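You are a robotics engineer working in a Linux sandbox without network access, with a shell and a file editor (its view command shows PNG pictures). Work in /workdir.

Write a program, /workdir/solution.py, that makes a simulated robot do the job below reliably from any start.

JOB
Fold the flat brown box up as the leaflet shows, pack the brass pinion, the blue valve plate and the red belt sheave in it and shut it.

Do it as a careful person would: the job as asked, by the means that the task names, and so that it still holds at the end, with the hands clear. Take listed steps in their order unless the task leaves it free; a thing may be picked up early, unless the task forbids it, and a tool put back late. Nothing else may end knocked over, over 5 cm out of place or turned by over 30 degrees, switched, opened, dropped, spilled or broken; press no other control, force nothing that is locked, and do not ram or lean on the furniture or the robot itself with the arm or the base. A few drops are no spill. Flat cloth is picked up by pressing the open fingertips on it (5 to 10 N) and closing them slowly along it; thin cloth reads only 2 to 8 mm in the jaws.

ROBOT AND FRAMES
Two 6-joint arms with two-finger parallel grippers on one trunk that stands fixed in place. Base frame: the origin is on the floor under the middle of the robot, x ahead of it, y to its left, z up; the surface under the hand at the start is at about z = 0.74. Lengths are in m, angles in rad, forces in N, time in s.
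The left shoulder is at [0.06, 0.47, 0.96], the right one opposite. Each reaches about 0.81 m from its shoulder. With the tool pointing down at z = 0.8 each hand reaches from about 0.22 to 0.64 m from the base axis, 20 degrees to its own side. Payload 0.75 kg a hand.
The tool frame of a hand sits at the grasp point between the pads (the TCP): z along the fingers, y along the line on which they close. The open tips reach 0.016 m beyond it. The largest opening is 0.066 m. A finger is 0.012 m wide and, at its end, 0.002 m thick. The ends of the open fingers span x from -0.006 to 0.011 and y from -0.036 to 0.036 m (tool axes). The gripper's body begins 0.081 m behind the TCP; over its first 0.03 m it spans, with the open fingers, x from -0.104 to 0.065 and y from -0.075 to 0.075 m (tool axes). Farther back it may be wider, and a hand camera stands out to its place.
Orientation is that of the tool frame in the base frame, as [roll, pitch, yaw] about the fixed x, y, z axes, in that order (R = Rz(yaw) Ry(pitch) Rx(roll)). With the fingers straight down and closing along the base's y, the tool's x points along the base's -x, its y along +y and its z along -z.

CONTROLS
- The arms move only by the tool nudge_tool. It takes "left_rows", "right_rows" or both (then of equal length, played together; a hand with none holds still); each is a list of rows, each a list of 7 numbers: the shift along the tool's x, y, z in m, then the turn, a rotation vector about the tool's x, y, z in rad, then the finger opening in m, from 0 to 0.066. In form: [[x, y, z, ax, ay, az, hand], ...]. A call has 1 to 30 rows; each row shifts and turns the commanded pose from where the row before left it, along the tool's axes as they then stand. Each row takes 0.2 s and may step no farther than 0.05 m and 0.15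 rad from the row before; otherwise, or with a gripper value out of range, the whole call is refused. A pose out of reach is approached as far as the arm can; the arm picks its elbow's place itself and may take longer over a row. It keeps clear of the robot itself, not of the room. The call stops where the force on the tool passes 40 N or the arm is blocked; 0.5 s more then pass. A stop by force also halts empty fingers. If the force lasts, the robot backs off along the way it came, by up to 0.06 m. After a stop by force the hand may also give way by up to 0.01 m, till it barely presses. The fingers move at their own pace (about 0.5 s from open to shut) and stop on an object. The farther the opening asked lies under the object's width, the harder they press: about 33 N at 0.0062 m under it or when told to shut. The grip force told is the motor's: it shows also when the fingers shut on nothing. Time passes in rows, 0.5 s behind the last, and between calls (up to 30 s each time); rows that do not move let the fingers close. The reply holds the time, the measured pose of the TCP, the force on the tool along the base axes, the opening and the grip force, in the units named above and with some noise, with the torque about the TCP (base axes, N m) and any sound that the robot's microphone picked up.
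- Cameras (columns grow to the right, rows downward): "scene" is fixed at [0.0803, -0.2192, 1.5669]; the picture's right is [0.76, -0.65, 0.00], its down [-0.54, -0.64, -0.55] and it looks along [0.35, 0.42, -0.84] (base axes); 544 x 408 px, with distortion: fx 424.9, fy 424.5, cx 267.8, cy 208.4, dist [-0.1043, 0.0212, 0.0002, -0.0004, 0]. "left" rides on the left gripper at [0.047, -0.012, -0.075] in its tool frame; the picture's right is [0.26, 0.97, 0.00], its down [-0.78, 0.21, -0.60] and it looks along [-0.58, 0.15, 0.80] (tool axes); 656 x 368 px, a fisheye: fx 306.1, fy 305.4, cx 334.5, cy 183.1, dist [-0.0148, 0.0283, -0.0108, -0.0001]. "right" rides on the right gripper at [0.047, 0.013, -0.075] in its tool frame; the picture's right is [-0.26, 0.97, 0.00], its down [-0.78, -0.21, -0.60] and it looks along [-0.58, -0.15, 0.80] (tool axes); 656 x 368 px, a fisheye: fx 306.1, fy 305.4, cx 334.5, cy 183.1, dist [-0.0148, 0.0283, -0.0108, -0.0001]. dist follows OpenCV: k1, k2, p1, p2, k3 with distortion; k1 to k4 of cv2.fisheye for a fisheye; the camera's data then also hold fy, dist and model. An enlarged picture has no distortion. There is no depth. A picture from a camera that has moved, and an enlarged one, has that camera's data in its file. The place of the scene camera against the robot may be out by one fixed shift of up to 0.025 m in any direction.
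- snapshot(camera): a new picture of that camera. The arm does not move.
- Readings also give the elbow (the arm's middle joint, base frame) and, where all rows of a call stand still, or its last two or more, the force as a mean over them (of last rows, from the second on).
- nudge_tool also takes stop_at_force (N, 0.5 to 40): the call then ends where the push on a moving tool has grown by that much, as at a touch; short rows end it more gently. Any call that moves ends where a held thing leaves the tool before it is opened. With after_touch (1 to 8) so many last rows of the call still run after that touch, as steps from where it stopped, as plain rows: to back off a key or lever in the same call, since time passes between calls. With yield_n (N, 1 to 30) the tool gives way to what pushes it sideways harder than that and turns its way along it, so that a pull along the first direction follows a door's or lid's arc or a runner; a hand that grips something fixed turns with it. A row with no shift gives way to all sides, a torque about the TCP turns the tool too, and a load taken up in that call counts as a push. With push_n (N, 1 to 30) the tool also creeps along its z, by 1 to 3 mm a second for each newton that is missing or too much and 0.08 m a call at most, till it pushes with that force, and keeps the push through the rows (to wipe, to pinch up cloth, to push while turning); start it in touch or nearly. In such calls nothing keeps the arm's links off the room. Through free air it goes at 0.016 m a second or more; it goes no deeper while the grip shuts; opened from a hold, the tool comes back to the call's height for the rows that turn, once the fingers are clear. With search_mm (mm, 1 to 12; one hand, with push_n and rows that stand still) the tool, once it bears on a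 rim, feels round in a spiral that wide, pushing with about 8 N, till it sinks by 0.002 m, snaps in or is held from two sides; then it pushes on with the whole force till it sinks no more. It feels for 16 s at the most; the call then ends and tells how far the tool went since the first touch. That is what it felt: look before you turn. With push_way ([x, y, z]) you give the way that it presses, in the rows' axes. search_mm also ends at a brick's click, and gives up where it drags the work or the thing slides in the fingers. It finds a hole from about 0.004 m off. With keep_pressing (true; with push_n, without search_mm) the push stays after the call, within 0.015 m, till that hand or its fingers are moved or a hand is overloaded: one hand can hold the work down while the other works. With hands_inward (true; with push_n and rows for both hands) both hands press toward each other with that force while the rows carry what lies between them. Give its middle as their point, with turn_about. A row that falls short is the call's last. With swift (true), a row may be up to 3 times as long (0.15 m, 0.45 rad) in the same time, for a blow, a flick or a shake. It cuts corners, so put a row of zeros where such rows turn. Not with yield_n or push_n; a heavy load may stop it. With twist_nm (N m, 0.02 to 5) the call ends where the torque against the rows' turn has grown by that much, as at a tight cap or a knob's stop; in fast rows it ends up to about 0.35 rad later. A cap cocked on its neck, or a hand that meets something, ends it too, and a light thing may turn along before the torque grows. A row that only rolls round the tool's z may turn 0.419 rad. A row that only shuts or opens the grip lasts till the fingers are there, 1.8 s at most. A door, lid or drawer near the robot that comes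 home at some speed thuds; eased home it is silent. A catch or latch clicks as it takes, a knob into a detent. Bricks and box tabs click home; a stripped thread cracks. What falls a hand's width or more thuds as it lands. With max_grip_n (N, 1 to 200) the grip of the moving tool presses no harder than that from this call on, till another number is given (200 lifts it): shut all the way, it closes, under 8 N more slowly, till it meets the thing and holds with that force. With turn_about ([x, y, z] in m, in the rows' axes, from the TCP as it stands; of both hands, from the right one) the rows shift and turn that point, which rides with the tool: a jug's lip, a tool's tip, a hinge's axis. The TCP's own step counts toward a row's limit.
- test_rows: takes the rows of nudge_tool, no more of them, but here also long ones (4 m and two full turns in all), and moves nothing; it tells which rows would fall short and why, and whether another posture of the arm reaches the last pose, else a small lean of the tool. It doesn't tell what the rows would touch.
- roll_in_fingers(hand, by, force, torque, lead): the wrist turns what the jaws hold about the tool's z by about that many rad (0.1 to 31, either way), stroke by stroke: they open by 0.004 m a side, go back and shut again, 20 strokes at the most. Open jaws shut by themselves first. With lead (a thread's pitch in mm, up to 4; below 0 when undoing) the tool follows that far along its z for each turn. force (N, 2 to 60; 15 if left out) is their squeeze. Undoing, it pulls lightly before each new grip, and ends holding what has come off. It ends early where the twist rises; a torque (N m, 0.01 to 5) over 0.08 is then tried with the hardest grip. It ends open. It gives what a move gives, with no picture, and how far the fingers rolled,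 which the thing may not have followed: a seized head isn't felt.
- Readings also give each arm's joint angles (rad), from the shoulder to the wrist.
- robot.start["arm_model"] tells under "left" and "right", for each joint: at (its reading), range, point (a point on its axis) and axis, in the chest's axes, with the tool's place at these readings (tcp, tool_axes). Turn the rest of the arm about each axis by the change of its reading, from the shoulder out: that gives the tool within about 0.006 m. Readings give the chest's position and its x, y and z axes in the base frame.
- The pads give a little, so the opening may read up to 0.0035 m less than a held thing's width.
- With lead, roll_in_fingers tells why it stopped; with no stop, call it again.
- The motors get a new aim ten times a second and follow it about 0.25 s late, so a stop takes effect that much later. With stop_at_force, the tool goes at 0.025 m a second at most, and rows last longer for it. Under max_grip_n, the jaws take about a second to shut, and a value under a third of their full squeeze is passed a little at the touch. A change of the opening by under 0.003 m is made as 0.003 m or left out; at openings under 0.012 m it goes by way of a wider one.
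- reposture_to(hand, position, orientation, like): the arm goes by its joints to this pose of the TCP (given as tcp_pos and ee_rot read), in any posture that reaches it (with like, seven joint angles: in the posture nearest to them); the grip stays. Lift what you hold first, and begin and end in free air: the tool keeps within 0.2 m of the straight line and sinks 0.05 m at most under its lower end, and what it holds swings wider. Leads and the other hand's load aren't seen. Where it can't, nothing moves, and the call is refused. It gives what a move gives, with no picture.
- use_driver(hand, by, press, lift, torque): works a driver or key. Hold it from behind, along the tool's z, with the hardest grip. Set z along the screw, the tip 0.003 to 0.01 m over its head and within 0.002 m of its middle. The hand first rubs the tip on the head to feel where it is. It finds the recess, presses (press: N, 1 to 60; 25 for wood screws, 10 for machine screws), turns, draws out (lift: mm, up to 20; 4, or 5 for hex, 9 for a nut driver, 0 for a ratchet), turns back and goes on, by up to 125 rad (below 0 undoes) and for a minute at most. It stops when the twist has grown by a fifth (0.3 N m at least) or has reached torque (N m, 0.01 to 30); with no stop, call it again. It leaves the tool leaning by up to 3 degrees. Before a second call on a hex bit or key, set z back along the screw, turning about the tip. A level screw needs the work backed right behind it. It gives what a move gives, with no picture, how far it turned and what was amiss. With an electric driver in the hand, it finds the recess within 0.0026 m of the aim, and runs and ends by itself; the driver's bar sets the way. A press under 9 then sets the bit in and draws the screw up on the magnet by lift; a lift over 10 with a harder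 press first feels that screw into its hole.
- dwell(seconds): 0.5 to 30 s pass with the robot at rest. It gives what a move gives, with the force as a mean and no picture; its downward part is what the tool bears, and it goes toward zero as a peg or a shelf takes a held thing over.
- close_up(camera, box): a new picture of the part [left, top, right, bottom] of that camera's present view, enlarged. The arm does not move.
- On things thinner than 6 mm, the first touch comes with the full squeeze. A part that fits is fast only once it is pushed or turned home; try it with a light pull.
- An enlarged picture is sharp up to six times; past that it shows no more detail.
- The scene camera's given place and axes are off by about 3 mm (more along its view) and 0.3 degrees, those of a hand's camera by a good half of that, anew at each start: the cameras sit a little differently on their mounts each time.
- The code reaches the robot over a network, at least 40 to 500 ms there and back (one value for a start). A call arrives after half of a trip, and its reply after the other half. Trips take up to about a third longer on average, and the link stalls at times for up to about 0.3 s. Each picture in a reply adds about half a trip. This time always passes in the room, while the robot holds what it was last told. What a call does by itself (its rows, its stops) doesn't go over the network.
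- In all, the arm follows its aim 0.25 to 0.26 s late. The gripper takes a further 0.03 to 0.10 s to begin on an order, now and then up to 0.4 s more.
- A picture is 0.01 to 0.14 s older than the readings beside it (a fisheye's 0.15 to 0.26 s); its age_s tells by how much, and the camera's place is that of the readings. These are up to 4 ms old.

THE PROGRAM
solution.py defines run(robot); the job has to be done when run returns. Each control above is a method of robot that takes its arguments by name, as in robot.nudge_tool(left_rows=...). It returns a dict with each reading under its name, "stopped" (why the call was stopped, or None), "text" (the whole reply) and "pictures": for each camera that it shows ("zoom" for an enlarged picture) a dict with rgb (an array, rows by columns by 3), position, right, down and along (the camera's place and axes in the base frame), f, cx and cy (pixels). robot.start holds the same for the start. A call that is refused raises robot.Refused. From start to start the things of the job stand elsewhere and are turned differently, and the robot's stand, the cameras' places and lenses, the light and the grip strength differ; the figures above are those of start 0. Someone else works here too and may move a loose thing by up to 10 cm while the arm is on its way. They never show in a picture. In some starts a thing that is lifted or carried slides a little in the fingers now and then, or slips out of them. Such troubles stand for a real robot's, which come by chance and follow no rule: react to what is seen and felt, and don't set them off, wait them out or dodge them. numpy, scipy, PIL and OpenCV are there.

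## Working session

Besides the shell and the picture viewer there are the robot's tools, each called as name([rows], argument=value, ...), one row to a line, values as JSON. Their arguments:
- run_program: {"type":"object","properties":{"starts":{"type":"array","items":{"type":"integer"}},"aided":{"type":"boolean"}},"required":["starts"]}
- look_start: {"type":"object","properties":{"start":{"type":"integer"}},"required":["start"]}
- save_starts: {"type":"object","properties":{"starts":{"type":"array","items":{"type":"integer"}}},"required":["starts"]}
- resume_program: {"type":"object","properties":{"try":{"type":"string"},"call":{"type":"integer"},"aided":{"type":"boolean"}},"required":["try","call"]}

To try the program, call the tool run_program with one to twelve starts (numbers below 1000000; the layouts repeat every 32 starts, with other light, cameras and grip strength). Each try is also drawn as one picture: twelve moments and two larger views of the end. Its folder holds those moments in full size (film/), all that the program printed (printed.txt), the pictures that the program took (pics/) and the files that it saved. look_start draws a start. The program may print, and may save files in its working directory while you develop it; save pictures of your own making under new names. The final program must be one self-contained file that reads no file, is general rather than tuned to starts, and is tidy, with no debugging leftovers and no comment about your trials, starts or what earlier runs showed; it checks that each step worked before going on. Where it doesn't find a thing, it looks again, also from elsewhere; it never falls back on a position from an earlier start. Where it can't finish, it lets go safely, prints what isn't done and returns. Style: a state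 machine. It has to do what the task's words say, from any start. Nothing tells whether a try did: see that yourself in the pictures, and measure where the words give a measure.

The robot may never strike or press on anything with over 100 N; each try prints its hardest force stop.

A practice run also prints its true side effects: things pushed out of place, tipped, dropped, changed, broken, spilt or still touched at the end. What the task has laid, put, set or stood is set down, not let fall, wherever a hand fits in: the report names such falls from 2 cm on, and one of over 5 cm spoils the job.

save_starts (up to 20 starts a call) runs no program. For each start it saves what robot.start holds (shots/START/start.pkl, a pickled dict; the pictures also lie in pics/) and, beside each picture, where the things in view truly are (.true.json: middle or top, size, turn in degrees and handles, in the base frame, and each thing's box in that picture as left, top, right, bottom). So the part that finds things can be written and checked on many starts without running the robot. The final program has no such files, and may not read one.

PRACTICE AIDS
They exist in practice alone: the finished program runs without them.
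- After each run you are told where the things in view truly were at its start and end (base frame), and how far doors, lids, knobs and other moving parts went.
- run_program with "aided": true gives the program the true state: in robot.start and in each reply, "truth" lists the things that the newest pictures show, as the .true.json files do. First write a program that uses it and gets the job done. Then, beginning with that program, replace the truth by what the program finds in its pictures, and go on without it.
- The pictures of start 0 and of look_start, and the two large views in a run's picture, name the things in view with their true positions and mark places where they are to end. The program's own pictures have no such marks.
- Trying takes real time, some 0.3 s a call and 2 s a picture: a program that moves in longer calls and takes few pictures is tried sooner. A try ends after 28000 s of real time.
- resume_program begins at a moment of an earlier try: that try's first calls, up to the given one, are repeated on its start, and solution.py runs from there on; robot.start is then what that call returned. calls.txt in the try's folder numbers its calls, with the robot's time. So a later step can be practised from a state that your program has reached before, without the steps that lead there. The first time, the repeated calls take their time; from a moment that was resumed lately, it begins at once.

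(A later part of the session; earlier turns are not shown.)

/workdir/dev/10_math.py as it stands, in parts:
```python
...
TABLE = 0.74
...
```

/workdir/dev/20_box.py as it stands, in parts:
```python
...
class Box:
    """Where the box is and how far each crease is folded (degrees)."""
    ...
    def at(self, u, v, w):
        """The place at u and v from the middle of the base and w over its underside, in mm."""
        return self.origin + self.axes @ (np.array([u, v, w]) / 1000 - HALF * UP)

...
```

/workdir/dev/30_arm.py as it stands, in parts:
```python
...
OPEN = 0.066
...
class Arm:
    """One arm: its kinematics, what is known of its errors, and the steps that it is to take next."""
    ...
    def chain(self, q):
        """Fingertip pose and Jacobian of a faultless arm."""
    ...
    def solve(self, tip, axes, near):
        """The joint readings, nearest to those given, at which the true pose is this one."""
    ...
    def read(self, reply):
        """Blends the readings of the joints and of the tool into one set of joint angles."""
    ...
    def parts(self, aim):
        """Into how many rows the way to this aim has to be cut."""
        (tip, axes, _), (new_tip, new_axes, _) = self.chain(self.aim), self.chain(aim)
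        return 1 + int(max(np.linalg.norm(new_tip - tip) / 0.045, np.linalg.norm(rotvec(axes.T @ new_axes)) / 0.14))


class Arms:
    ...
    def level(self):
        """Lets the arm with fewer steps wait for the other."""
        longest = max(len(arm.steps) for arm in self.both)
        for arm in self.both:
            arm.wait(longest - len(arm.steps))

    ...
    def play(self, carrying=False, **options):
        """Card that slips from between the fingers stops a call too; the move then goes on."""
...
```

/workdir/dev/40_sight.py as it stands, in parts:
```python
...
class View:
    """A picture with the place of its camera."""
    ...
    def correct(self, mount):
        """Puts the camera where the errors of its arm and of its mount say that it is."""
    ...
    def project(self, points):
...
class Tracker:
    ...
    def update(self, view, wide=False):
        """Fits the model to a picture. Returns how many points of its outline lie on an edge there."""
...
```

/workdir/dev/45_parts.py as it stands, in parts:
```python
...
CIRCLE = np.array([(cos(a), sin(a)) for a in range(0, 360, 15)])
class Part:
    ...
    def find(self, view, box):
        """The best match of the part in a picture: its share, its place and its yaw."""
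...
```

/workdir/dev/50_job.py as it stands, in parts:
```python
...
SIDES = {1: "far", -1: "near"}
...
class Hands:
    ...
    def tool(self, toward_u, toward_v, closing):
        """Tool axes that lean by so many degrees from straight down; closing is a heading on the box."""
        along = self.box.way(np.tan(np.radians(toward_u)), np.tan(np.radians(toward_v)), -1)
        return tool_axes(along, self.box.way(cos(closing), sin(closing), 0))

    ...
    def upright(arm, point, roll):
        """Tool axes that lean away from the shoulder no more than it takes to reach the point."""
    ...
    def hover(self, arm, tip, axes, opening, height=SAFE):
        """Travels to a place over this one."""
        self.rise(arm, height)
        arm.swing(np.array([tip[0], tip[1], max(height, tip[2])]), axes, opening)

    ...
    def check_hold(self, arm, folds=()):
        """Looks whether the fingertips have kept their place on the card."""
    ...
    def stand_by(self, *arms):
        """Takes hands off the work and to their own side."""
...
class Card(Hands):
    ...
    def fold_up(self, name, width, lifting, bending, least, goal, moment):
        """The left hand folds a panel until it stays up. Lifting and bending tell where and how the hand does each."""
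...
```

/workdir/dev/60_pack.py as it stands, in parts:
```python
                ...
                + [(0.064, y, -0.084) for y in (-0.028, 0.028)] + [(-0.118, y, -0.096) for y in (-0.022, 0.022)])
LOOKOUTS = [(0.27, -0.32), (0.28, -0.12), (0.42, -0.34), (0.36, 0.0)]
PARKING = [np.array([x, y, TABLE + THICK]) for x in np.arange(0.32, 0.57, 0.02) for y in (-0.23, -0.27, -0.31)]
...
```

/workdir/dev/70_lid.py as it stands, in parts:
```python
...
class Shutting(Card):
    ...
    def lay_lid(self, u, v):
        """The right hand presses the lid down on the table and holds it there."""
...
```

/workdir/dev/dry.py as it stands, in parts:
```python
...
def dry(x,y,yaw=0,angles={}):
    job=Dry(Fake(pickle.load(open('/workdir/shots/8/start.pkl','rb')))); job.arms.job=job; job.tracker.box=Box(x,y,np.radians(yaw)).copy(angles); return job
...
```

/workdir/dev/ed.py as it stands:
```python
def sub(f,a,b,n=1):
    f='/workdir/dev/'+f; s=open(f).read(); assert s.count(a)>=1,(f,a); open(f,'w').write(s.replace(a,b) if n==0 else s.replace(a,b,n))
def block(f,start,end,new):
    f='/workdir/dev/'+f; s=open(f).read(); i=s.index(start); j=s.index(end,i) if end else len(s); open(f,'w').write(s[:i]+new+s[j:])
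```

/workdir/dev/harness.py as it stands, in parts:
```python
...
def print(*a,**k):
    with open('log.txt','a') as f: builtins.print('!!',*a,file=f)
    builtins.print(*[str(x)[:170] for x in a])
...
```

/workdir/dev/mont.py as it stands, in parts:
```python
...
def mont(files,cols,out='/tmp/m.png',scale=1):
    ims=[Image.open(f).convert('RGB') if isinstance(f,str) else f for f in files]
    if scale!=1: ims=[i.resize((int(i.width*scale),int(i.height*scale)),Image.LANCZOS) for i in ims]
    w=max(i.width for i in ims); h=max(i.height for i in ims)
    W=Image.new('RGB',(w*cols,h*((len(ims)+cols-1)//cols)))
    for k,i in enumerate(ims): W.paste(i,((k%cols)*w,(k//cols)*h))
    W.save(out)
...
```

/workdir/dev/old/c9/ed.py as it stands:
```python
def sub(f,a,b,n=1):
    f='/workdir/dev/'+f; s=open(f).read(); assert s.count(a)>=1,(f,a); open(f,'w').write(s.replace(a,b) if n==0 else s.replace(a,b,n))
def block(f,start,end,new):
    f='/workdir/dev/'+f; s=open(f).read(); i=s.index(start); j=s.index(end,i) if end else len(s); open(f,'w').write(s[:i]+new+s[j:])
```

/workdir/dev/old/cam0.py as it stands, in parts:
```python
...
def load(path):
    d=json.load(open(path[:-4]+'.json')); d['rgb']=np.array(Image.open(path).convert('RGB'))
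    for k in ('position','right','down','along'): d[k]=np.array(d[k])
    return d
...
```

```bash
cd /workdir && sed -n 1,110p dev/40_sight.py; ls runs/093_start5/pics | tr '\n' ' ' | cut -c1-100; ls runs/093_start5/pics | grep -c png; grep -n "18[0-9]\|19[0-9]" runs/093_start5/calls.txt | head -5
```

```text
# Sight: the box's outline in the pictures tells its place, its creases and the errors of the arms

BOX, FOLDS = slice(0, 6), slice(6, 20)
JOINTS = {"left": slice(20, 26), "right": slice(35, 41)}
SHIFT = {"left": slice(26, 29), "right": slice(41, 44)}
MOUNT = {"left": slice(29, 35), "right": slice(44, 50), "scene": slice(50, 56)}
BLUR = slice(56, 62)
AREA = np.array([[0.15, -0.55], [0.85, 0.75]])


def balanced(picture):
    """The picture without its colour cast, as told by the robot's own dark grey parts."""
    rgb = cv2.GaussianBlur(np.asarray(picture, np.float32), (0, 0), 0.7)
    bright, clipped = rgb.mean(2), rgb[..., 0] > 245
    grey = rgb[(bright > 12) & (bright < np.clip(np.percentile(bright, 30), 30, 70))]
    grey = grey[np.ptp(grey, axis=1) < 0.45 * grey.mean(1)]
    if len(grey) > 500:
        rgb /= np.median(grey / grey.mean(1, keepdims=True), 0) ** 0.85
    red, green, blue = rgb.transpose(2, 0, 1)
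    red[clipped] = np.maximum(red, green + 0.67 * (green - blue))[clipped]
    return rgb


class View:
    """A picture with the place of its camera."""

    def __init__(self, picture, camera, arm=None):
        self.picture, self.camera, self.arm = picture, camera, arm
        self.q = arm.q.copy() if arm else None
        self.told = (np.array(picture["position"]), Rotation.from_matrix(
            np.stack([picture["right"], picture["down"], picture["along"]], 1)).as_matrix())
        self.eye, self.axes = self.told
        self.rgb = balanced(picture["rgb"])
        red, green, blue = self.rgb.transpose(2, 0, 1)
        self.bright, self.warmth = self.rgb.mean(2), np.log((red + 5) / (blue + 5))
        self.yellowness = (green - blue) / np.maximum(red - blue, 1)
        self.card = (self.warmth > 0.22) & (self.warmth < 0.8) & (np.abs(self.yellowness - 0.6) < 0.25) & (self.bright > 35)
        self.table = (self.warmth < -0.04) & (self.warmth > -0.45) & (self.bright > 45)
        self.paint = {"red": (self.warmth > 0.45) & (np.abs(self.yellowness) < 0.3),
                      "blue": (self.warmth < -0.55) & (self.bright > 15),
                      "brass": (self.warmth > 0.2) & (self.yellowness > np.interp(self.warmth, (0.5, 0.7), (0.72, 0.52)))}

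    def correct(self, mount):
        """Puts the camera where the errors of its arm and of its mount say that it is."""
        self.eye, self.axes = self.told
        if self.arm:
            (read_tip, read_axes, _), (tip, axes) = self.arm.chain(self.q), self.arm.place(self.q)
            turn = axes @ read_axes.T
            self.eye, self.axes = tip + turn @ (self.eye - read_tip), turn @ self.axes
        self.eye, self.axes = self.eye + self.axes @ mount[:3], self.axes @ rotation(mount[3:])

    def project(self, points):
        x, y, z = np.moveaxis((points - self.eye) @ self.axes, -1, 0)
        model, k = self.picture.get("model"), self.picture.get("dist")
        if model == "fisheye":
            r = np.hypot(x, y) + 1e-12
            t = np.arctan2(r, z)
            scale = t * np.polyval([*k[::-1], 1], np.minimum(t, 1.4) ** 2) / r
            a, b = x * scale, y * scale
        else:
            a, b = x / np.maximum(z, 1e-3), y / np.maximum(z, 1e-3)
            if model == "radial":
                r2 = np.minimum(a * a + b * b, 1.5)
                scale = np.polyval([k[4], k[1], k[0], 1], r2)
                a, b = (a * scale + 2 * k[2] * a * b + k[3] * (r2 + 2 * a * a),
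                        b * scale + k[2] * (r2 + 2 * b * b) + 2 * k[3] * a * b)
        f = self.picture["f"]
        return np.stack([f * a + self.picture["cx"], self.picture.get("fy", f) * b + self.picture["cy"]], -1)

    def plan(self, image, height, cell, area=AREA):
        """The picture as seen from straight above on a level plane: rows along x, columns along y."""
        x, y = np.meshgrid(*(np.arange(a, b, cell) for a, b in zip(*area)), indexing="ij")
        points = np.stack([x, y, np.full(x.shape, height)], -1)
        return self.sample(image, self.project(points), 0) * (unit(points - self.eye) @ self.axes[:, 2] > 0.4)

    @staticmethod
    def sample(image, pixels, outside=np.nan):
        return map_coordinates(image.astype(np.float32), [pixels[..., 1], pixels[..., 0]], order=1, cval=outside)


def twist(about, axes):
    """What shifts along these axes and turns round them through a point do, as shifts and turns about the origin."""
    return np.block([[axes, np.cross(about, axes.T).T], [np.zeros((3, 3)), axes]])


class Tracker:
    """A Kalman filter over the box and the errors of arms and cameras, fed with the box's edges."""

    def __init__(self, arms):
        self.arms, self.box = arms, Box()
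        self.mount = {camera: np.zeros(6) for camera in MOUNT}
        spread = np.zeros(BLUR.stop)
        for hand in JOINTS:
            spread[JOINTS[hand]] = [0.012, 0.012, 0.015, 0.05, 0.05, 0.05]
            spread[SHIFT[hand]] = 0.002
            spread[MOUNT[hand]] = [0.0015] * 3 + [0.003] * 3
        spread[MOUNT["scene"]] = [0.012] * 3 + [0.005] * 3
        self.covariance = np.diag(spread ** 2)

    def forget(self, indices, spread):
        self.covariance[indices, :] = self.covariance[:, indices] = 0
        self.covariance[indices, indices] = np.square(spread)

    def loosen(self, mm=2.0, degrees=1.0):
        """The box may have slid; it lies flat on the table."""
        self.box.origin[2], self.box.axes = TABLE + HALF, rz(self.box.yaw)
        self.covariance[[0, 1, 5], [0, 1, 5]] += np.array([mm / 1000, mm / 1000, np.radians(degrees)]) ** 2
        self.forget([2, 3, 4], [0.0001, 0.001, 0.001])
000_left.json 000_left.png 000_right.json 000_right.png 000_scene.json 000_scene.png 002_zoom.json 0
170
95:95 181.0 s nudge_tool
96:96 182.6 s nudge_tool
97:97 184.2 s nudge_tool
98:98 185.7 s nudge_tool
99:99 191.8 s nudge_tool
```

```bash
cd /workdir && cat dev/load.py dev/relook.py dev/mont.py; ls runs/093_start5/pics/*.png | awk -F/ '{print $4}' | tr '\n' ' ' | grep -o "18[0-9]_[a-z]*\|19[0-9]_[a-z]*\|04[0-9]_[a-z]*" | tr '\n' ' '
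```

```text
import glob,sys,json
sys.path.insert(0,'/workdir/dev')
for f in sorted(glob.glob('/workdir/dev/[1-8]*.py'))+['/workdir/dev/dbg.py']: exec(compile(open(f).read(),f,'exec'))
from PIL import Image
from mont import mont
class Fake:
    def __init__(s,start): s.start=start
exec(open('/workdir/dev/geo.py').read())
# replay a look offline: job,pics=relook(run, call, state pkl name)
exec(open('/workdir/dev/load.py').read())
import pickle,os
def relook(run,call,state=None):
    d=f'/workdir/runs/{run}/'; looks=sorted(glob.glob(d+'d_*.jpg')); k=looks.index(d+f'd_{call:03d}.jpg')
    files=sorted(f for f in glob.glob(d+'pics/*.png')); z=[i for i,f in enumerate(files) if 'zoom' in f][k]
    def pic(f): return {**json.load(open(f[:-4]+'.json')),'rgb':np.array(Image.open(f).convert('RGB'))}
    P={f.split('_')[-1][:-4]:pic(f) for f in files[z:z+3]}
    S=pickle.load(open(glob.glob(d+f'state_{state or call}_*.pkl')[0],'rb'))
    class R:
        start={**S['arms']['reply'],'pictures':{'scene':{**S['scene'],'rgb':np.zeros((408,544,3),np.uint8)}}}
        def snapshot(s,camera): return {'pictures':P}
        def close_up(s,camera,box): return {'pictures':P}
    job=Job(R())
    for k,o in dict(arms=job.arms,left=job.left,right=job.right,tracker=job.tracker,box=job.box).items(): o.__dict__.update(S[k])
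    for a in job.arms.both: a.done=Step(*a.done)
    return job
import sys
from PIL import Image
def mont(files,cols,out='/tmp/m.png',scale=1):
    ims=[Image.open(f).convert('RGB') if isinstance(f,str) else f for f in files]
    if scale!=1: ims=[i.resize((int(i.width*scale),int(i.height*scale)),Image.LANCZOS) for i in ims]
    w=max(i.width for i in ims); h=max(i.height for i in ims)
    W=Image.new('RGB',(w*cols,h*((len(ims)+cols-1)//cols)))
    for k,i in enumerate(ims): W.paste(i,((k%cols)*w,(k//cols)*h))
    W.save(out)
if __name__=='__main__':
    mont(sys.argv[3:],int(sys.argv[1]),scale=float(sys.argv[2]))
040_scene 046_right 047_scene 049_right 183_zoom 184_left 185_right 190_zoom 191_left 192_right 196_zoom 197_left 198_right 
```

```bash
cd /workdir && ls runs/093_start5/pics/*.png | awk -F/ '{print $4}' | sed 's/.png//' | tr '\n' ' ' | cut -c900-1500
```

```text
97_left 198_right 200_zoom 201_left 202_right 207_zoom 208_left 209_right 213_zoom 214_left 216_right 218_zoom 219_left 220_right 221_right 222_scene 224_right 225_scene 227_right 228_scene 230_right 231_scene 233_right 234_scene 236_zoom 237_left 238_right 240_zoom 241_left 242_right 243_right 244_scene 246_right 247_scene 249_right 250_scene 252_right 253_scene 255_right 256_scene 258_zoom 259_left 260_right 262_zoom 263_left 264_right 265_right 266_scene 268_right 269_scene 271_right 272_scene 274_right 275_scene 277_right 278_scene 280_zoom 281_left 282_right 284_zoom 285_left 286_right 287
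```

```bash
cd /workdir && cat > /tmp/t.py <<'E'
exec(open('dev/load.py').read())
d='runs/093_start5/pics/'
ims=[]
for n in ['221_right','224_right','230_right','231_scene']:
    p={**json.load(open(d+n+'.json')),'rgb':np.array(Image.open(d+n+'.png').convert('RGB'))}
    v=View(p,n.split('_')[1])
    m=np.zeros_like(p['rgb']); m[v.table]=(60,60,60); m[v.card]=(150,100,50); m[v.paint['brass']]=(255,255,0); m[v.paint['red']]=(255,0,0); m[v.paint['blue']]=(0,0,255)
    ims+= [Image.fromarray(p['rgb']),Image.fromarray(m)]
mont(ims,2)
E
python3 /tmp/t.py
```

```text
(no output)
```

View /tmp/m.png

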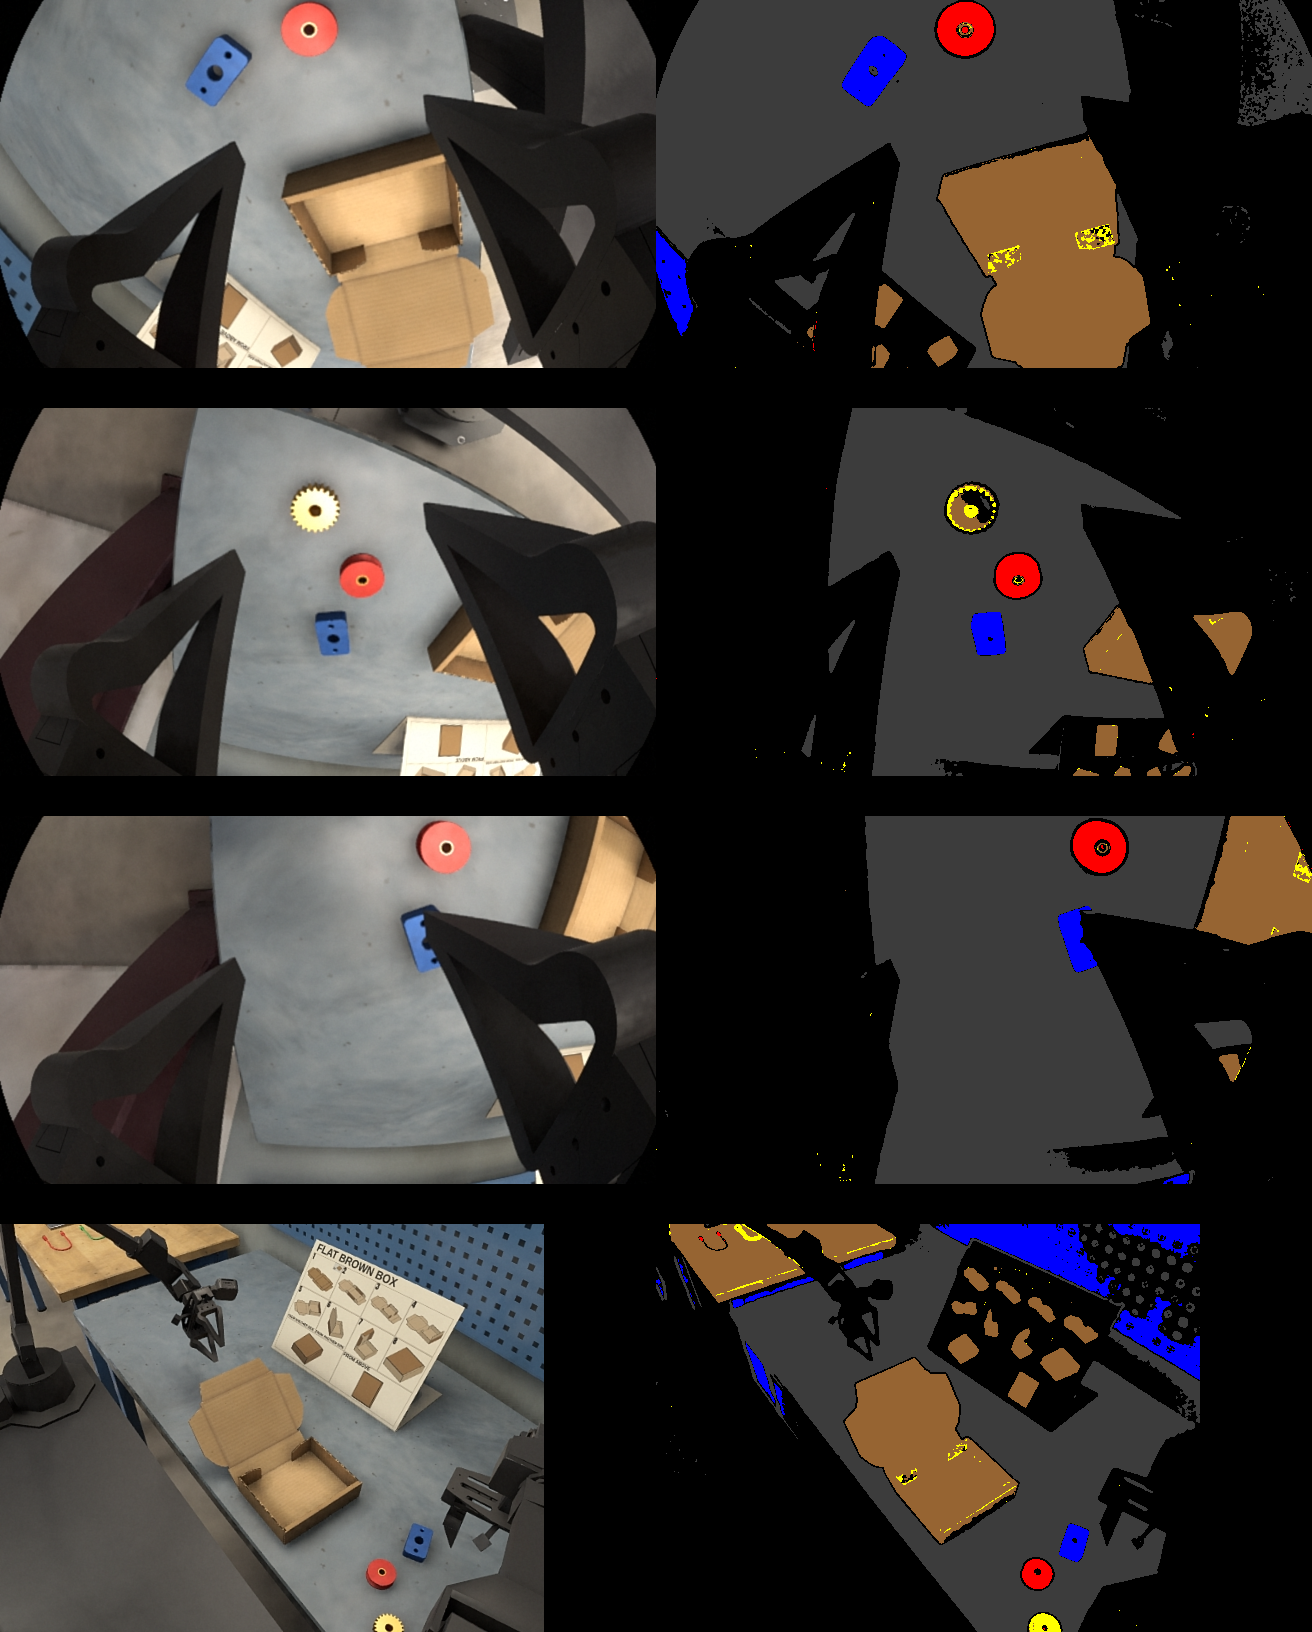

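```bash
cd /workdir && cat > /tmp/t.py <<'E'
exec(open('dev/load.py').read())
d='runs/093_start5/pics/'
n='224_right'
p={**json.load(open(d+n+'.json')),'rgb':np.array(Image.open(d+n+'.png').convert('RGB'))}
v=View(p,'right')
for x,y in [(325,92),(328,102),(320,88),(303,108),(308,115),(300,98),(280,100),(350,100),(470,330),(420,340)]:
    print(x,y,p['rgb'][y,x],np.round(v.rgb[y,x]),round(float(v.warmth[y,x]),2),round(float(v.yellowness[y,x]),2))
print(open(d+n+'.json').read()[:600])
E
python3 /tmp/t.py; ls runs/093_start5/pics | grep true | head -3; ls runs | tr '\n' ' ' | tail -c 700
```

```text
325 92 [253 253 247] [252. 256. 261.] -0.04 -5.5
328 102 [255 255 247] [255. 257. 260.] -0.02 -2.83
320 88 [254 255 246] [255. 257. 260.] -0.02 -2.82
303 108 [255 255 179] [302. 257. 189.] 0.46 0.6
308 115 [255 255 179] [302. 256. 189.] 0.46 0.6
300 98 [255 255 189] [296. 257. 199.] 0.39 0.6
280 100 [142 141 138] [134. 143. 146.] -0.08 -3.15
350 100 [175 173 168] [165. 174. 177.] -0.07 -3.4
470 330 [255 255 244] [257. 257. 257.] -0.0 -0.06
420 340 [254 253 243] [254. 255. 257.] -0.01 -1.85
{"position": [0.2237, -0.3396, 1.0352], "right": [-0.3394, 0.9405, 0.017], "down": [0.765, 0.2654, 0.5867], "along": [0.5473, 0.2121, -0.8096], "f": 306.1, "cx": 334.5, "cy": 183.1, "fy": 305.4, "dist": [-0.0148, 0.0283, -0.0108, -0.0001], "model": "fisheye", "age_s": 0.185}
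start8 070_start8 071_start8 072_start8 073_start1 073_start2 073_start8 074_start0 074_start11 074_start4 074_start5 074_start6 074_start8 075_start6 076_start6 077_start6 078_start6 079_start6 080_start6 081_start6 082_start0 082_start11 082_start4 082_start5 082_start6 082_start8 083_start0 084_start1 084_start3 084_start4 084_start6 084_start7 084_start8 085_start1 085_start10 085_start12 085_start13 085_start4 085_start9 086_start4 087_start4 088_start4 089_start4 090_start4 091_start0 091_start11 091_start12 091_start14 091_start15 091_start2 091_start4 091_start5 091_start6 092_start0 093_start0 093_start1 093_start10 093_start13 093_start3 093_start5 093_start7 093_start8 093_start9 
```

```bash
cd /workdir && cat > dev/partset.py <<'E'
# all survey pictures of some runs, with truth
exec(open('/workdir/dev/load.py').read())
import pickle,os,re
def pic(f): return {**json.load(open(f[:-4]+'.json')),'rgb':np.array(Image.open(f).convert('RGB'))}
def surveys(run):
    d=f'/workdir/runs/{run}/'
    files=sorted(glob.glob(d+'pics/*.png'))
    pairs=[(a,b) for z,a,b,c in zip(['']+files,files,files[1:],files[2:]+['']) if a.endswith('right.png') and b.endswith('scene.png') and '000_' not in a and not c.endswith('left.png')]
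    seen=[l for l in open(d+'log.txt') if l.startswith('  seen')]
    assert len(pairs)==len(seen),(run,len(pairs),len(seen))
    states={int(f.split('_')[-2] if 'CLEAR' in f or 'PACK' in f else -1):f for f in glob.glob(d+'state_*.pkl')}
    S0=pickle.load(open(d+'state_0_FIND.pkl','rb')); a0=Arm('right',S0['arms']['reply']); t0,R0,_=a0.chain(a0.q)
    v0=View(pic(d+'pics/000_right.png'),'right'); Rm=R0.T@v0.axes; pm=R0.T@(v0.eye-t0)
    for (fa,fb),l in zip(pairs,seen):
        n=int(l.split()[1]); S=pickle.load(open(states[max(k for k in states if k<n)],'rb'))
        T={m[0]:np.array(eval(m[1])) for m in re.findall(r'(brass|blue|red) (\[[-\d., ]+\])',l)}
        arm=Arm('right',S['arms']['reply']); P=pic(fa); v=View(P,'right'); R=v.axes@Rm.T
        try: q=arm.solve(v.eye-R@pm,R,np.array([0,0,1,0,1,0.]))
        except OutOfReach: continue
        arm.__dict__.update(S['right']); arm.q=q
        v=View(P,'right',arm); v.correct(S['tracker']['mount']['right']); s=View(pic(fb),'scene'); s.correct(S['tracker']['mount']['scene'])
        box=Box(); box.__dict__.update(S['box'])
        yield n,fa,fb,v,s,box,T
def one(run):
    out=[]
    for n,fa,fb,v,s,box,T in surveys(run):
        for f,view in ((fa,v),(fb,s)):
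            for part in parts():
                if part.paint not in T: continue
                share,place,_=part.find(view,box)
                px=view.project(np.c_[T[part.paint]+0.022*CIRCLE,np.full(24,TABLE+0.018)]); h,w=view.bright.shape
                inside=((px>0)&(px<(w,h))).all()
                out.append((f,part.paint,share,np.nan if place is None else np.linalg.norm(place[:2]-T[part.paint]),inside,px.mean(0),np.ptp(px[:,0])))
    return out
if __name__=='__main__':
    from multiprocessing import Pool
    runs=[os.path.basename(r) for k in sys.argv[1:] for r in glob.glob(f'/workdir/runs/{k}_*')]
    R=sum(Pool(os.cpu_count()).map(one,runs),[]); pickle.dump(R,open('/tmp/ps.pkl','wb'))
    for c in ('brass','blue','red'):
      for cam in ('right','scene'):
        X=[r for r in R if r[1]==c and cam in r[0]]
        print(c,cam,len(X),'found',sum(r[2]>0.55 and r[3]<0.015 for r in X),'>0.7',sum(r[2]>0.7 and r[3]<0.015 for r in X),'false',[(r[0][14:],round(r[2],2),round(r[3],3)) for r in X if r[2]>0.55 and r[3]>=0.015],'max false',round(max([r[2] for r in X if r[3]>=0.03 and r[2]<=0.55]+[0]),2),'missed in view',sum(r[2]<=0.55 and r[4] for r in X))
E
nproc; time OMP_NUM_THREADS=1 python3 dev/partset.py 091 093
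```

```text
2
brass right 296 found 131 >0.7 114 false [] max false 0.49 missed in view 46
brass scene 296 found 171 >0.7 162 false [] max false 0.46 missed in view 83
blue right 296 found 167 >0.7 145 false [] max false 0.28 missed in view 35
blue scene 296 found 175 >0.7 152 false [] max false 0.45 missed in view 121
red right 296 found 183 >0.7 174 false [] max false 0.41 missed in view 5
red scene 296 found 166 >0.7 157 false [('093_start3/pics/244_scene.png', np.float64(0.62), np.float64(0.019))] max false 0.4 missed in view 129
real	2m41.793s
user	4m44.617s
sys	0m1.033s
```

```bash
cd /workdir && cat > /tmp/show.py <<'E'
import pickle,sys,numpy as np
from PIL import Image,ImageDraw
sys.path.insert(0,'dev'); from mont import mont
R=pickle.load(open('/tmp/ps.pkl','rb')); ims=[]
for f,c,s,e,ins,px,w in R:
    if c==sys.argv[1] and 'right' in f and ins and (s<0.7 or e>0.015):
        h=max(40,w*0.9); im=Image.open(f).convert('RGB').crop((int(px[0]-h),int(px[1]-h),int(px[0]+h),int(px[1]+h))).resize((100,100)); ImageDraw.Draw(im).text((2,2),f'{s:.2f} {"" if e<0.015 else "X"}',fill=(0,255,0)); ims.append(im)
mont(ims,11)
E
python3 /tmp/show.py brass
```

```text
(no output)
```

View /tmp/m.png

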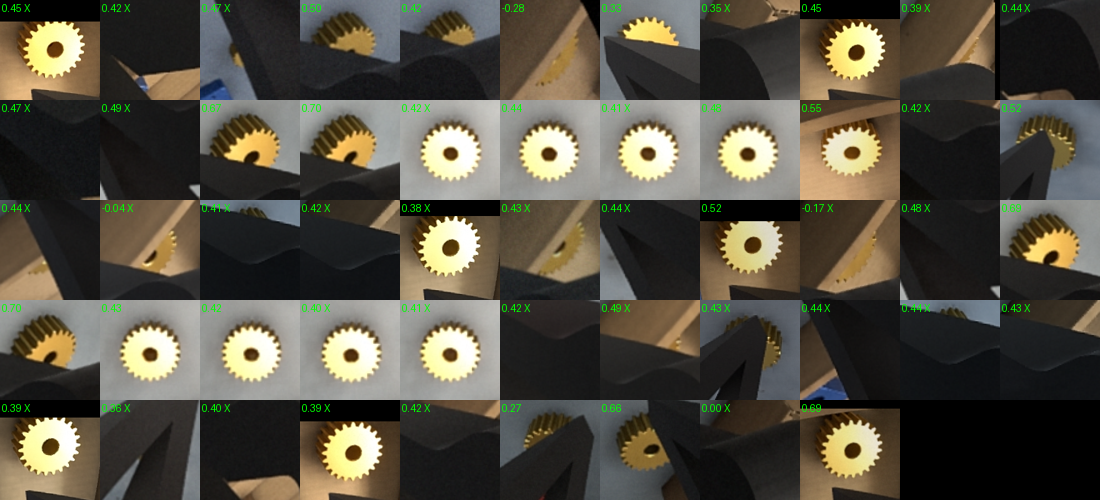

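```bash
cd /workdir && grep -n "paint" dev/[1-8]*.py | cut -c1-170; python3 - <<'E'
exec(open('dev/ed.py').read())
sub('40_sight.py','''        self.paint = {"red": (self.warmth > 0.45) & (np.abs(self.yellowness) < 0.3),
                      "blue": (self.warmth < -0.55) & (self.bright > 15),
                      "brass": (self.warmth > 0.2) & (self.yellowness > np.interp(self.warmth, (0.5, 0.7), (0.72, 0.52)))}
''','''        yellow = (self.warmth > 0.2) & (self.yellowness > np.interp(self.warmth, (0.5, 0.7), (0.72, 0.52)))
        glare = np.asarray(picture["rgb"])[..., 1] > 238
        self.paint = {"red": (self.warmth > 0.45) & (np.abs(self.yellowness) < 0.3),
                      "blue": (self.warmth < -0.55) & (self.bright > 15),
                      "brass": yellow | glare}
''')
E
time OMP_NUM_THREADS=1 python3 dev/partset.py 091 093;python3 /tmp/show.py brass
```

```text
dev/40_sight.py:41:        self.paint = {"red": (self.warmth > 0.45) & (np.abs(self.yellowness) < 0.3),
dev/45_parts.py:10:    def __init__(self, name, paint, outline, spot):
dev/45_parts.py:11:        self.name, self.paint, self.outline, self.spot = name, paint, np.array(outline), spot
dev/45_parts.py:47:        paint, on_box = view.paint[self.paint], Tracker.cover(view, box, NAMES)
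dev/45_parts.py:48:        evidence = np.where(paint, 1.0, -1.0 * (view.table | view.card))
dev/45_parts.py:49:        if self.paint == "brass":
dev/45_parts.py:50:            evidence[view.card & ~paint & (cv2.dilate(np.uint8(on_box), np.ones((7, 7))) == 0)] = 0.6
brass right 296 found 145 >0.7 129 false [('091_start11/pics/022_right.png', np.float64(0.64), np.float64(0.93)), ('091_start11/pics/222_right.png', np.float64(0.58), np.float64(0.545)), ('091_start5/pics/022_right.png', np.float64(0.66), np.float64(0.917)), ('091_start5/pics/038_right.png', np.float64(0.7), np.float64(0.678)), ('091_start5/pics/044_right.png', np.float64(0.73), np.float64(0.512)), ('091_start5/pics/219_right.png', np.float64(0.68), np.float64(0.904)), ('091_start5/pics/225_right.png', np.float64(0.68), np.float64(0.826)), ('091_start5/pics/241_right.png', np.float64(0.66), np.float64(0.888)), ('091_start5/pics/247_right.png', np.float64(0.63), np.float64(0.848)), ('091_start5/pics/253_right.png', np.float64(0.56), np.float64(0.957)), ('091_start5/pics/263_right.png', np.float64(0.66), np.float64(0.875)), ('091_start5/pics/269_right.png', np.float64(0.62), np.float64(0.867)), ('091_start5/pics/275_right.png', np.float64(0.57), np.float64(0.957)), ('091_start5/pics/291_right.png', np.float64(0.64), np.float64(0.83)), ('093_start5/pics/022_right.png', np.float64(0.66), np.float64(0.9)), ('093_start5/pics/039_right.png', np.float64(0.6), np.float64(0.68)), ('093_start5/pics/221_right.png', np.float64(0.7), np.float64(0.887)), ('093_start5/pics/243_right.png', np.float64(0.68), np.float64(0.889)), ('093_start5/pics/249_right.png', np.float64(0.64), np.float64(0.87)), ('093_start5/pics/265_right.png', np.float64(0.66), np.float64(0.885)), ('093_start5/pics/271_right.png', np.float64(0.62), np.float64(0.861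)), ('093_start5/pics/277_right.png', np.float64(0.56), np.float64(0.955)), ('093_start7/pics/209_right.png', np.float64(0.58), np.float64(0.909)), ('093_start13/pics/040_right.png', np.float64(0.56), np.float64(0.416))] max false 0.55 missed in view 33
brass scene 296 found 171 >0.7 162 false [] max false 0.46 missed in view 83
blue right 296 found 167 >0.7 145 false [] max false 0.28 missed in view 35
blue scene 296 found 175 >0.7 152 false [] max false 0.45 missed in view 121
red right 296 found 183 >0.7 174 false [] max false 0.41 missed in view 5
red scene 296 found 166 >0.7 157 false [('093_start3/pics/244_scene.png', np.float64(0.62), np.float64(0.019))] max false 0.4 missed in view 129
real	2m22.393s
user	4m15.393s
sys	0m0.855s
```

View /tmp/m.png

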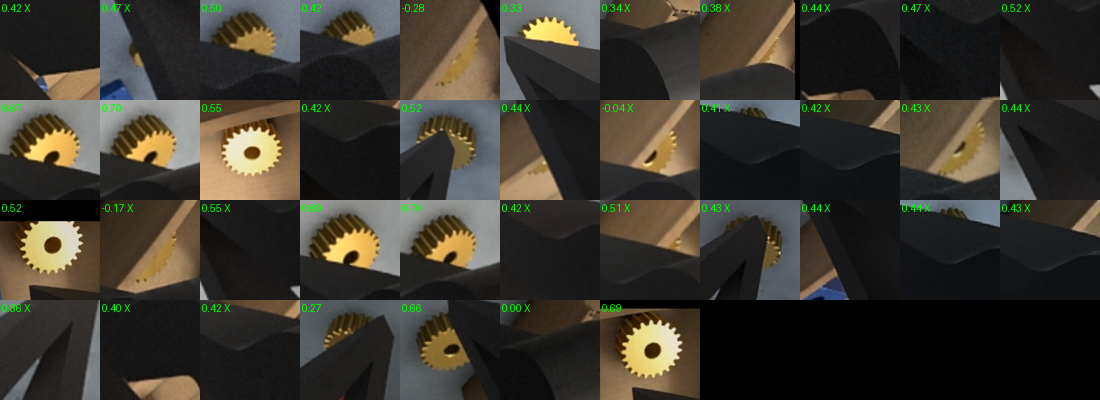

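```bash
cd /workdir && sed -n 1,25p dev/10_math.py; python3 - <<'E'
exec(open('dev/ed.py').read())
sub('40_sight.py','''        glare = np.asarray(picture["rgb"])[..., 1] > 238
''','')
sub('40_sight.py','''"brass": yellow | glare}''','''"brass": yellow | rimmed(np.asarray(picture["rgb"])[..., 0] > 238, yellow)}''')
sub('40_sight.py','''class View:
''','''def rimmed(patches, rim):
    """Those patches whose border has a good share of the rim's colour."""
    count, labels = cv2.connectedComponents(np.uint8(patches))
    borders = np.int32(cv2.dilate(np.float32(labels), np.ones((5, 5))))[~patches]
    return patches & (np.bincount(borders, rim[~patches], count) > 0.25 * np.bincount(borders, minlength=count))[labels]


class View:
''')
E
time OMP_NUM_THREADS=1 python3 dev/partset.py 091 093;python3 /tmp/show.py brass
```

```text
"""Folds the flat mailer box, packs three parts in it and shuts it."""
import re
from collections import Counter, namedtuple
from contextlib import suppress
from enum import Enum
from functools import partial

import cv2
import numpy as np
from scipy.ndimage import map_coordinates
from scipy.spatial.transform import Rotation

TABLE = 0.74
UP = np.array([0.0, 0.0, 1.0])


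class Trouble(Exception):
    """A step did not work out."""


def unit(v):
    v = np.asarray(v, float)
    return v / np.linalg.norm(v, axis=-1, keepdims=True)


brass right 296 found 146 >0.7 130 false [] max false 0.49 missed in view 33
brass scene 296 found 171 >0.7 162 false [] max false 0.46 missed in view 83
blue right 296 found 167 >0.7 145 false [] max false 0.28 missed in view 35
blue scene 296 found 175 >0.7 152 false [] max false 0.45 missed in view 121
red right 296 found 183 >0.7 174 false [] max false 0.41 missed in view 5
red scene 296 found 166 >0.7 157 false [('093_start3/pics/244_scene.png', np.float64(0.62), np.float64(0.019))] max false 0.4 missed in view 129
real	2m44.847s
user	4m50.420s
sys	0m1.400s
```

View /tmp/m.png

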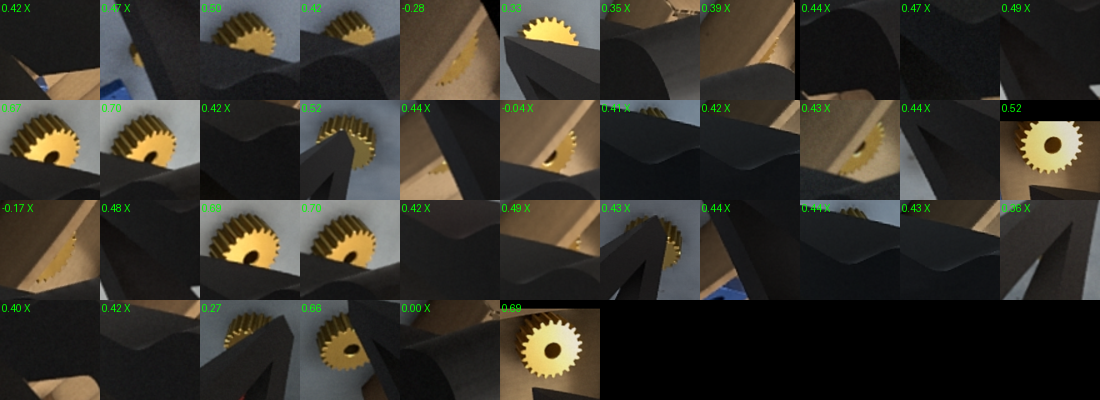

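```bash
cd /workdir && python3 - <<'E'
exec(open('dev/ed.py').read())
sub('60_pack.py','LOOKOUTS = [(0.27, -0.32), (0.28, -0.12), (0.42, -0.34), (0.36, 0.0)]','LOOKOUTS = [(0.27, -0.32), (0.28, -0.12), (0.42, -0.34), (0.36, 0.0), (0.34, -0.24), (0.44, -0.16), (0.32, -0.4), (0.25, -0.22)]')
E
for r in runs/091_* runs/093_*; do echo -n "${r#runs/}: "; awk '/## call.*FAR_WING/{f=1} /## call.*SHUT/{f=0} f' $r/log.txt | grep "^look\|^##" | sed -E 's/^## call [0-9]+ ([A-Z_]+).*/|\1/; s/^look.*@\[[^]]*\](-?[0-9]+)/y\1/; s/ (BW|L|WT|IW|FW|nS|fS|.[FB]E)=[^ ]*//g; s/\/[^ ]*//g' | tr '\n' ' ' | sed 's/y-0/y0/g' | cut -c1-200; echo; done
```

```text
091_start0: |FAR_WING y0 y0 y0 y1 fW=10 y1 fW=96 |NEAR_WING y1 y1 y1 y1 nW=20 y1 nW=93 |FLAP y1 y1 FL=15 y1 FL=53 

091_start11: |FAR_WING y0 y0 y0 y1 fW=8 y2 fW=96 |NEAR_WING y2 y1 y1 y1 nW=14 y0 nW=95 |FLAP y1 y0 FL=19 y0 FL=52 

091_start12: |FAR_WING y0 y1 y1 y2 fW=10 y2 fW=96 |NEAR_WING y2 y2 y2 y2 nW=9 y2 nW=97 |FLAP y2 y1 FL=9 y1 FL=54 

091_start14: |FAR_WING y0 y0 y0 y0 fW=13 y0 fW=94 |NEAR_WING y0 y1 y1 y1 nW=13 y0 nW=95 |FLAP y1 y0 FL=30 y0 FL=56 

091_start15: |FAR_WING y0 y0 y0 y0 fW=11 y0 fW=97 |NEAR_WING y0 y1 y1 y0 nW=8 y0 nW=96 |FLAP y-1 y-1 FL=8 y-1 FL=53 

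091_start2: |FAR_WING y1 y1 y1 y1 fW=13 y1 fW=96 |NEAR_WING y1 y2 y2 y1 nW=12 y1 nW=95 |FLAP y1 y1 FL=14 y1 FL=54 

091_start4: |FAR_WING y1 y1 y0 y0 fW=13 y1 fW=93 |NEAR_WING y1 y2 y2 y1 nW=14 y1 nW=95 |FLAP y1 y1 FL=27 y1 FL=56 

091_start5: 
091_start6: |FAR_WING y0 y0 y0 y1 fW=8 y2 fW=95 |NEAR_WING y2 y0 y0 y0 nW=8 y0 nW=95 |FLAP y0 y-1 FL=11 y-1 FL=55 

093_start0: |FAR_WING y0 y0 y0 y1 fW=11 y1 fW=95 |NEAR_WING y1 y1 y1 y0 nW=16 y0 nW=93 |FLAP y0 y0 FL=20 y0 FL=51 

093_start1: |FAR_WING y0 y0 y1 y1 fW=12 y1 fW=91 |NEAR_WING y1 y1 fW=91 y1 y0 nW=13 y0 nW=94 |FLAP y0 y0 FL=23 y0 FL=54 

093_start10: |FAR_WING y0 y0 y0 y1 fW=8 y2 fW=98 |NEAR_WING y2 y2 y2 y1 nW=11 y1 nW=95 |FLAP y1 y1 FL=8 y1 FL=55 

093_start13: |FAR_WING y0 y0 y0 y1 fW=9 y2 fW=97 |NEAR_WING y2 y1 y1 y0 nW=11 y0 nW=94 |FLAP y0 y0 FL=12 y0 FL=54 

093_start3: |FAR_WING y0 y0 y0 y1 fW=10 y1 fW=95 |NEAR_WING y1 y2 y2 y1 nW=12 y1 nW=94 |FLAP y1 y1 FL=9 y1 FL=54 

093_start5: 
093_start7: |FAR_WING y1 y1 y0 y1 fW=13 y1 fW=94 |NEAR_WING y1 y1 y1 y1 nW=10 y1 nW=94 |FLAP y1 y1 FL=9 y1 FL=51 

093_start8: |FAR_WING y0 y-1 y0 y2 y4 y6 y8 fW=6 y8 fW=18 y8 fW=94 y8 fW=94 |FAR_WING y8 fW=94 y0 y0 fW=94 |NEAR_WING y0 y1 y1 y1 nW=15 y1 nW=95 |FLAP y1 y1 FL=13 y1 FL=55 

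093_start9: |FAR_WING y0 y0 y0 y0 fW=13 y0 fW=96 |NEAR_WING y0 y1 y1 y-1 nW=14 y-1 nW=94 |FLAP y-1 y-1 FL=19 y-1 FL=51 
```

```bash
cd /workdir && cat > /tmp/t.py <<'E'
exec(open('dev/dry.py').read())
tray={'far side':90,'near side':90,'far back ear':89,'near back ear':89,'far front ear':89,'near front ear':89,'front wall':90,'wall top':88,'inner wall':91}
for hv,pv in ((140,195),(150,195),(150,190),(140,180)):
  print(hv,pv)
  for sign in (1,-1):
    j=dry(0.39 if sign>0 else 0.435,-0.11,0,{**tray,'back wall':3,'lid':3,'far wing':95*(sign<0)})
    import io,contextlib
    with contextlib.redirect_stdout(io.StringIO()): j.stand_by(j.left,j.right); j.arms.play()
    self=j
    wing, lean = SIDES[sign] + " wing", (-11 * sign, -28 if sign > 0 else -22, 180 + 10 * sign)
    self.lay_lid(0, hv)
    self.arms.level()
    self.hover(self.left, self.box.at(0, 280, 0), self.tool(*lean), OPEN)
    self.hover(self.left, self.box.at(100 * sign, pv, 0), self.tool(*lean), OPEN)
    self.check_hold(self.right)
    self.fold_up(wing, 38.5, (pv, lean, OPEN), (222, lean, 0.03), 90.5, 95, 0.14)
j=dry(0.39,0,0,tray)
for lookout in LOOKOUTS:
    point = np.array([*lookout, TABLE + 0.2]); j.hover(j.right, point, j.upright(j.right, point, 0), OPEN, point[2]); j.arms.play()
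E
python3 /tmp/t.py 2>&1 | sed -E 's/ q3[^|]*//g; s/ +/ /g'
```

```text
140 195
check_hold n= 70 gap=48@68 l: body 111 table@64| r: body 34 nBE@33
fold_up n= 30 gap=38@24 l: body 41 table@10| r: body 34 nBE@10
bend/fold_up n= 35 gap=52@32 l: body 39 table@4| r: body 34 nBE@0
fold_up n= 27 gap=52@0 l: body 48 table@0| r: body 34 nBE@0
check_hold n= 68 gap=43@66 l: body 127 table@62| r: body 34 nBE@33
fold_up n= 30 gap=28@24 l: body 56 table@5| r: body 34 nBE@0
bend/fold_up n= 35 gap=36@32 l: body 54 table@4| r: body 34 nBE@0
fold_up n= 27 gap=36@0 l: body 63 table@0| r: body 34 nBE@0
150 195
check_hold n= 70 gap=41@68 l: body 111 table@64| r: body 33 fBE@33
fold_up n= 30 gap=29@24 l: body 41 table@10| r: body 33 fBE@10
bend/fold_up n= 35 gap=43@32 l: body 39 table@4| r: body 33 fBE@0
fold_up n= 27 gap=43@0 l: body 48 table@0| r: body 33 fBE@0
check_hold n= 68 gap=35@65 l: body 127 table@62| r: body 33 nBE@33
fold_up n= 30 gap=20@24 l: body 56 table@5| r: body 33 fBE@28
bend/fold_up n= 35 gap=29@32 l: body 54 table@4| r: body 33 fBE@0
fold_up n= 27 gap=29@0 l: body 63 table@0| r: body 33 fBE@0
150 190
check_hold n= 70 gap=38@68 l: body 111 table@69| r: body 33 fBE@33
fold_up n= 30 gap=25@24 l: body 41 table@9| r: body 33 fBE@10
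bend/fold_up n= 35 gap=43@32 l: body 39 table@4| r: body 33 fBE@0
fold_up n= 27 gap=43@0 l: body 48 table@0| r: body 33 fBE@0
check_hold n= 68 gap=32@65 l: body 127 table@67| r: body 33 nBE@33
fold_up n= 30 gap=18@24 l: body 56 table@5| r: body 33 fBE@28
bend/fold_up n= 35 gap=29@32 l: body 54 table@4| r: body 33 fBE@0
fold_up n= 27 gap=29@0 l: body 63 table@0| r: body 33 fBE@0
140 180
check_hold n= 71 gap=39@69 l: body 111 table@64| r: body 34 nBE@33
fold_up n= 30 gap=25@24 l: body 41 table@5| r: body 34 nBE@10
bend/fold_up n= 35 gap=52@32 l: body 39 table@4| r: body 34 nBE@0
fold_up n= 27 gap=52@0 l: body 48 table@0| r: body 34 nBE@0
check_hold n= 68 gap=34@65 l: body 127 table@67| r: body 34 nBE@33
fold_up n= 30 gap=18@24 l: body 56 table@11| r: body 34 nBE@0
bend/fold_up n= 35 gap=36@32 l: body 54 table@4| r: body 34 nBE@0
fold_up n= 27 gap=36@0 l: body 63 table@0| r: body 34 nBE@0
 n= 6 gap=179@0 l: body 383 table@0| r: body 289 table@5
 n= 8 gap=64@7 l: body 383 table@0| r: body 289 table@0
 n= 8 gap=93@0 l: body 383 table@0| r: body 289 table@7
 n= 11 gap=10@10 l: body 383 table@0| r: body 277 table@10
 n= 8 gap=31@0 l: body 383 table@0| r: body 283 table@0
 n= 5 gap=148@4 l: body 383 table@0| r: body 289 table@4
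 n= 8 gap=179@0 l: body 383 table@0| r: body 289 table@7
 n= 7 gap=161@6 l: body 383 table@0| r: body 289 table@6
```

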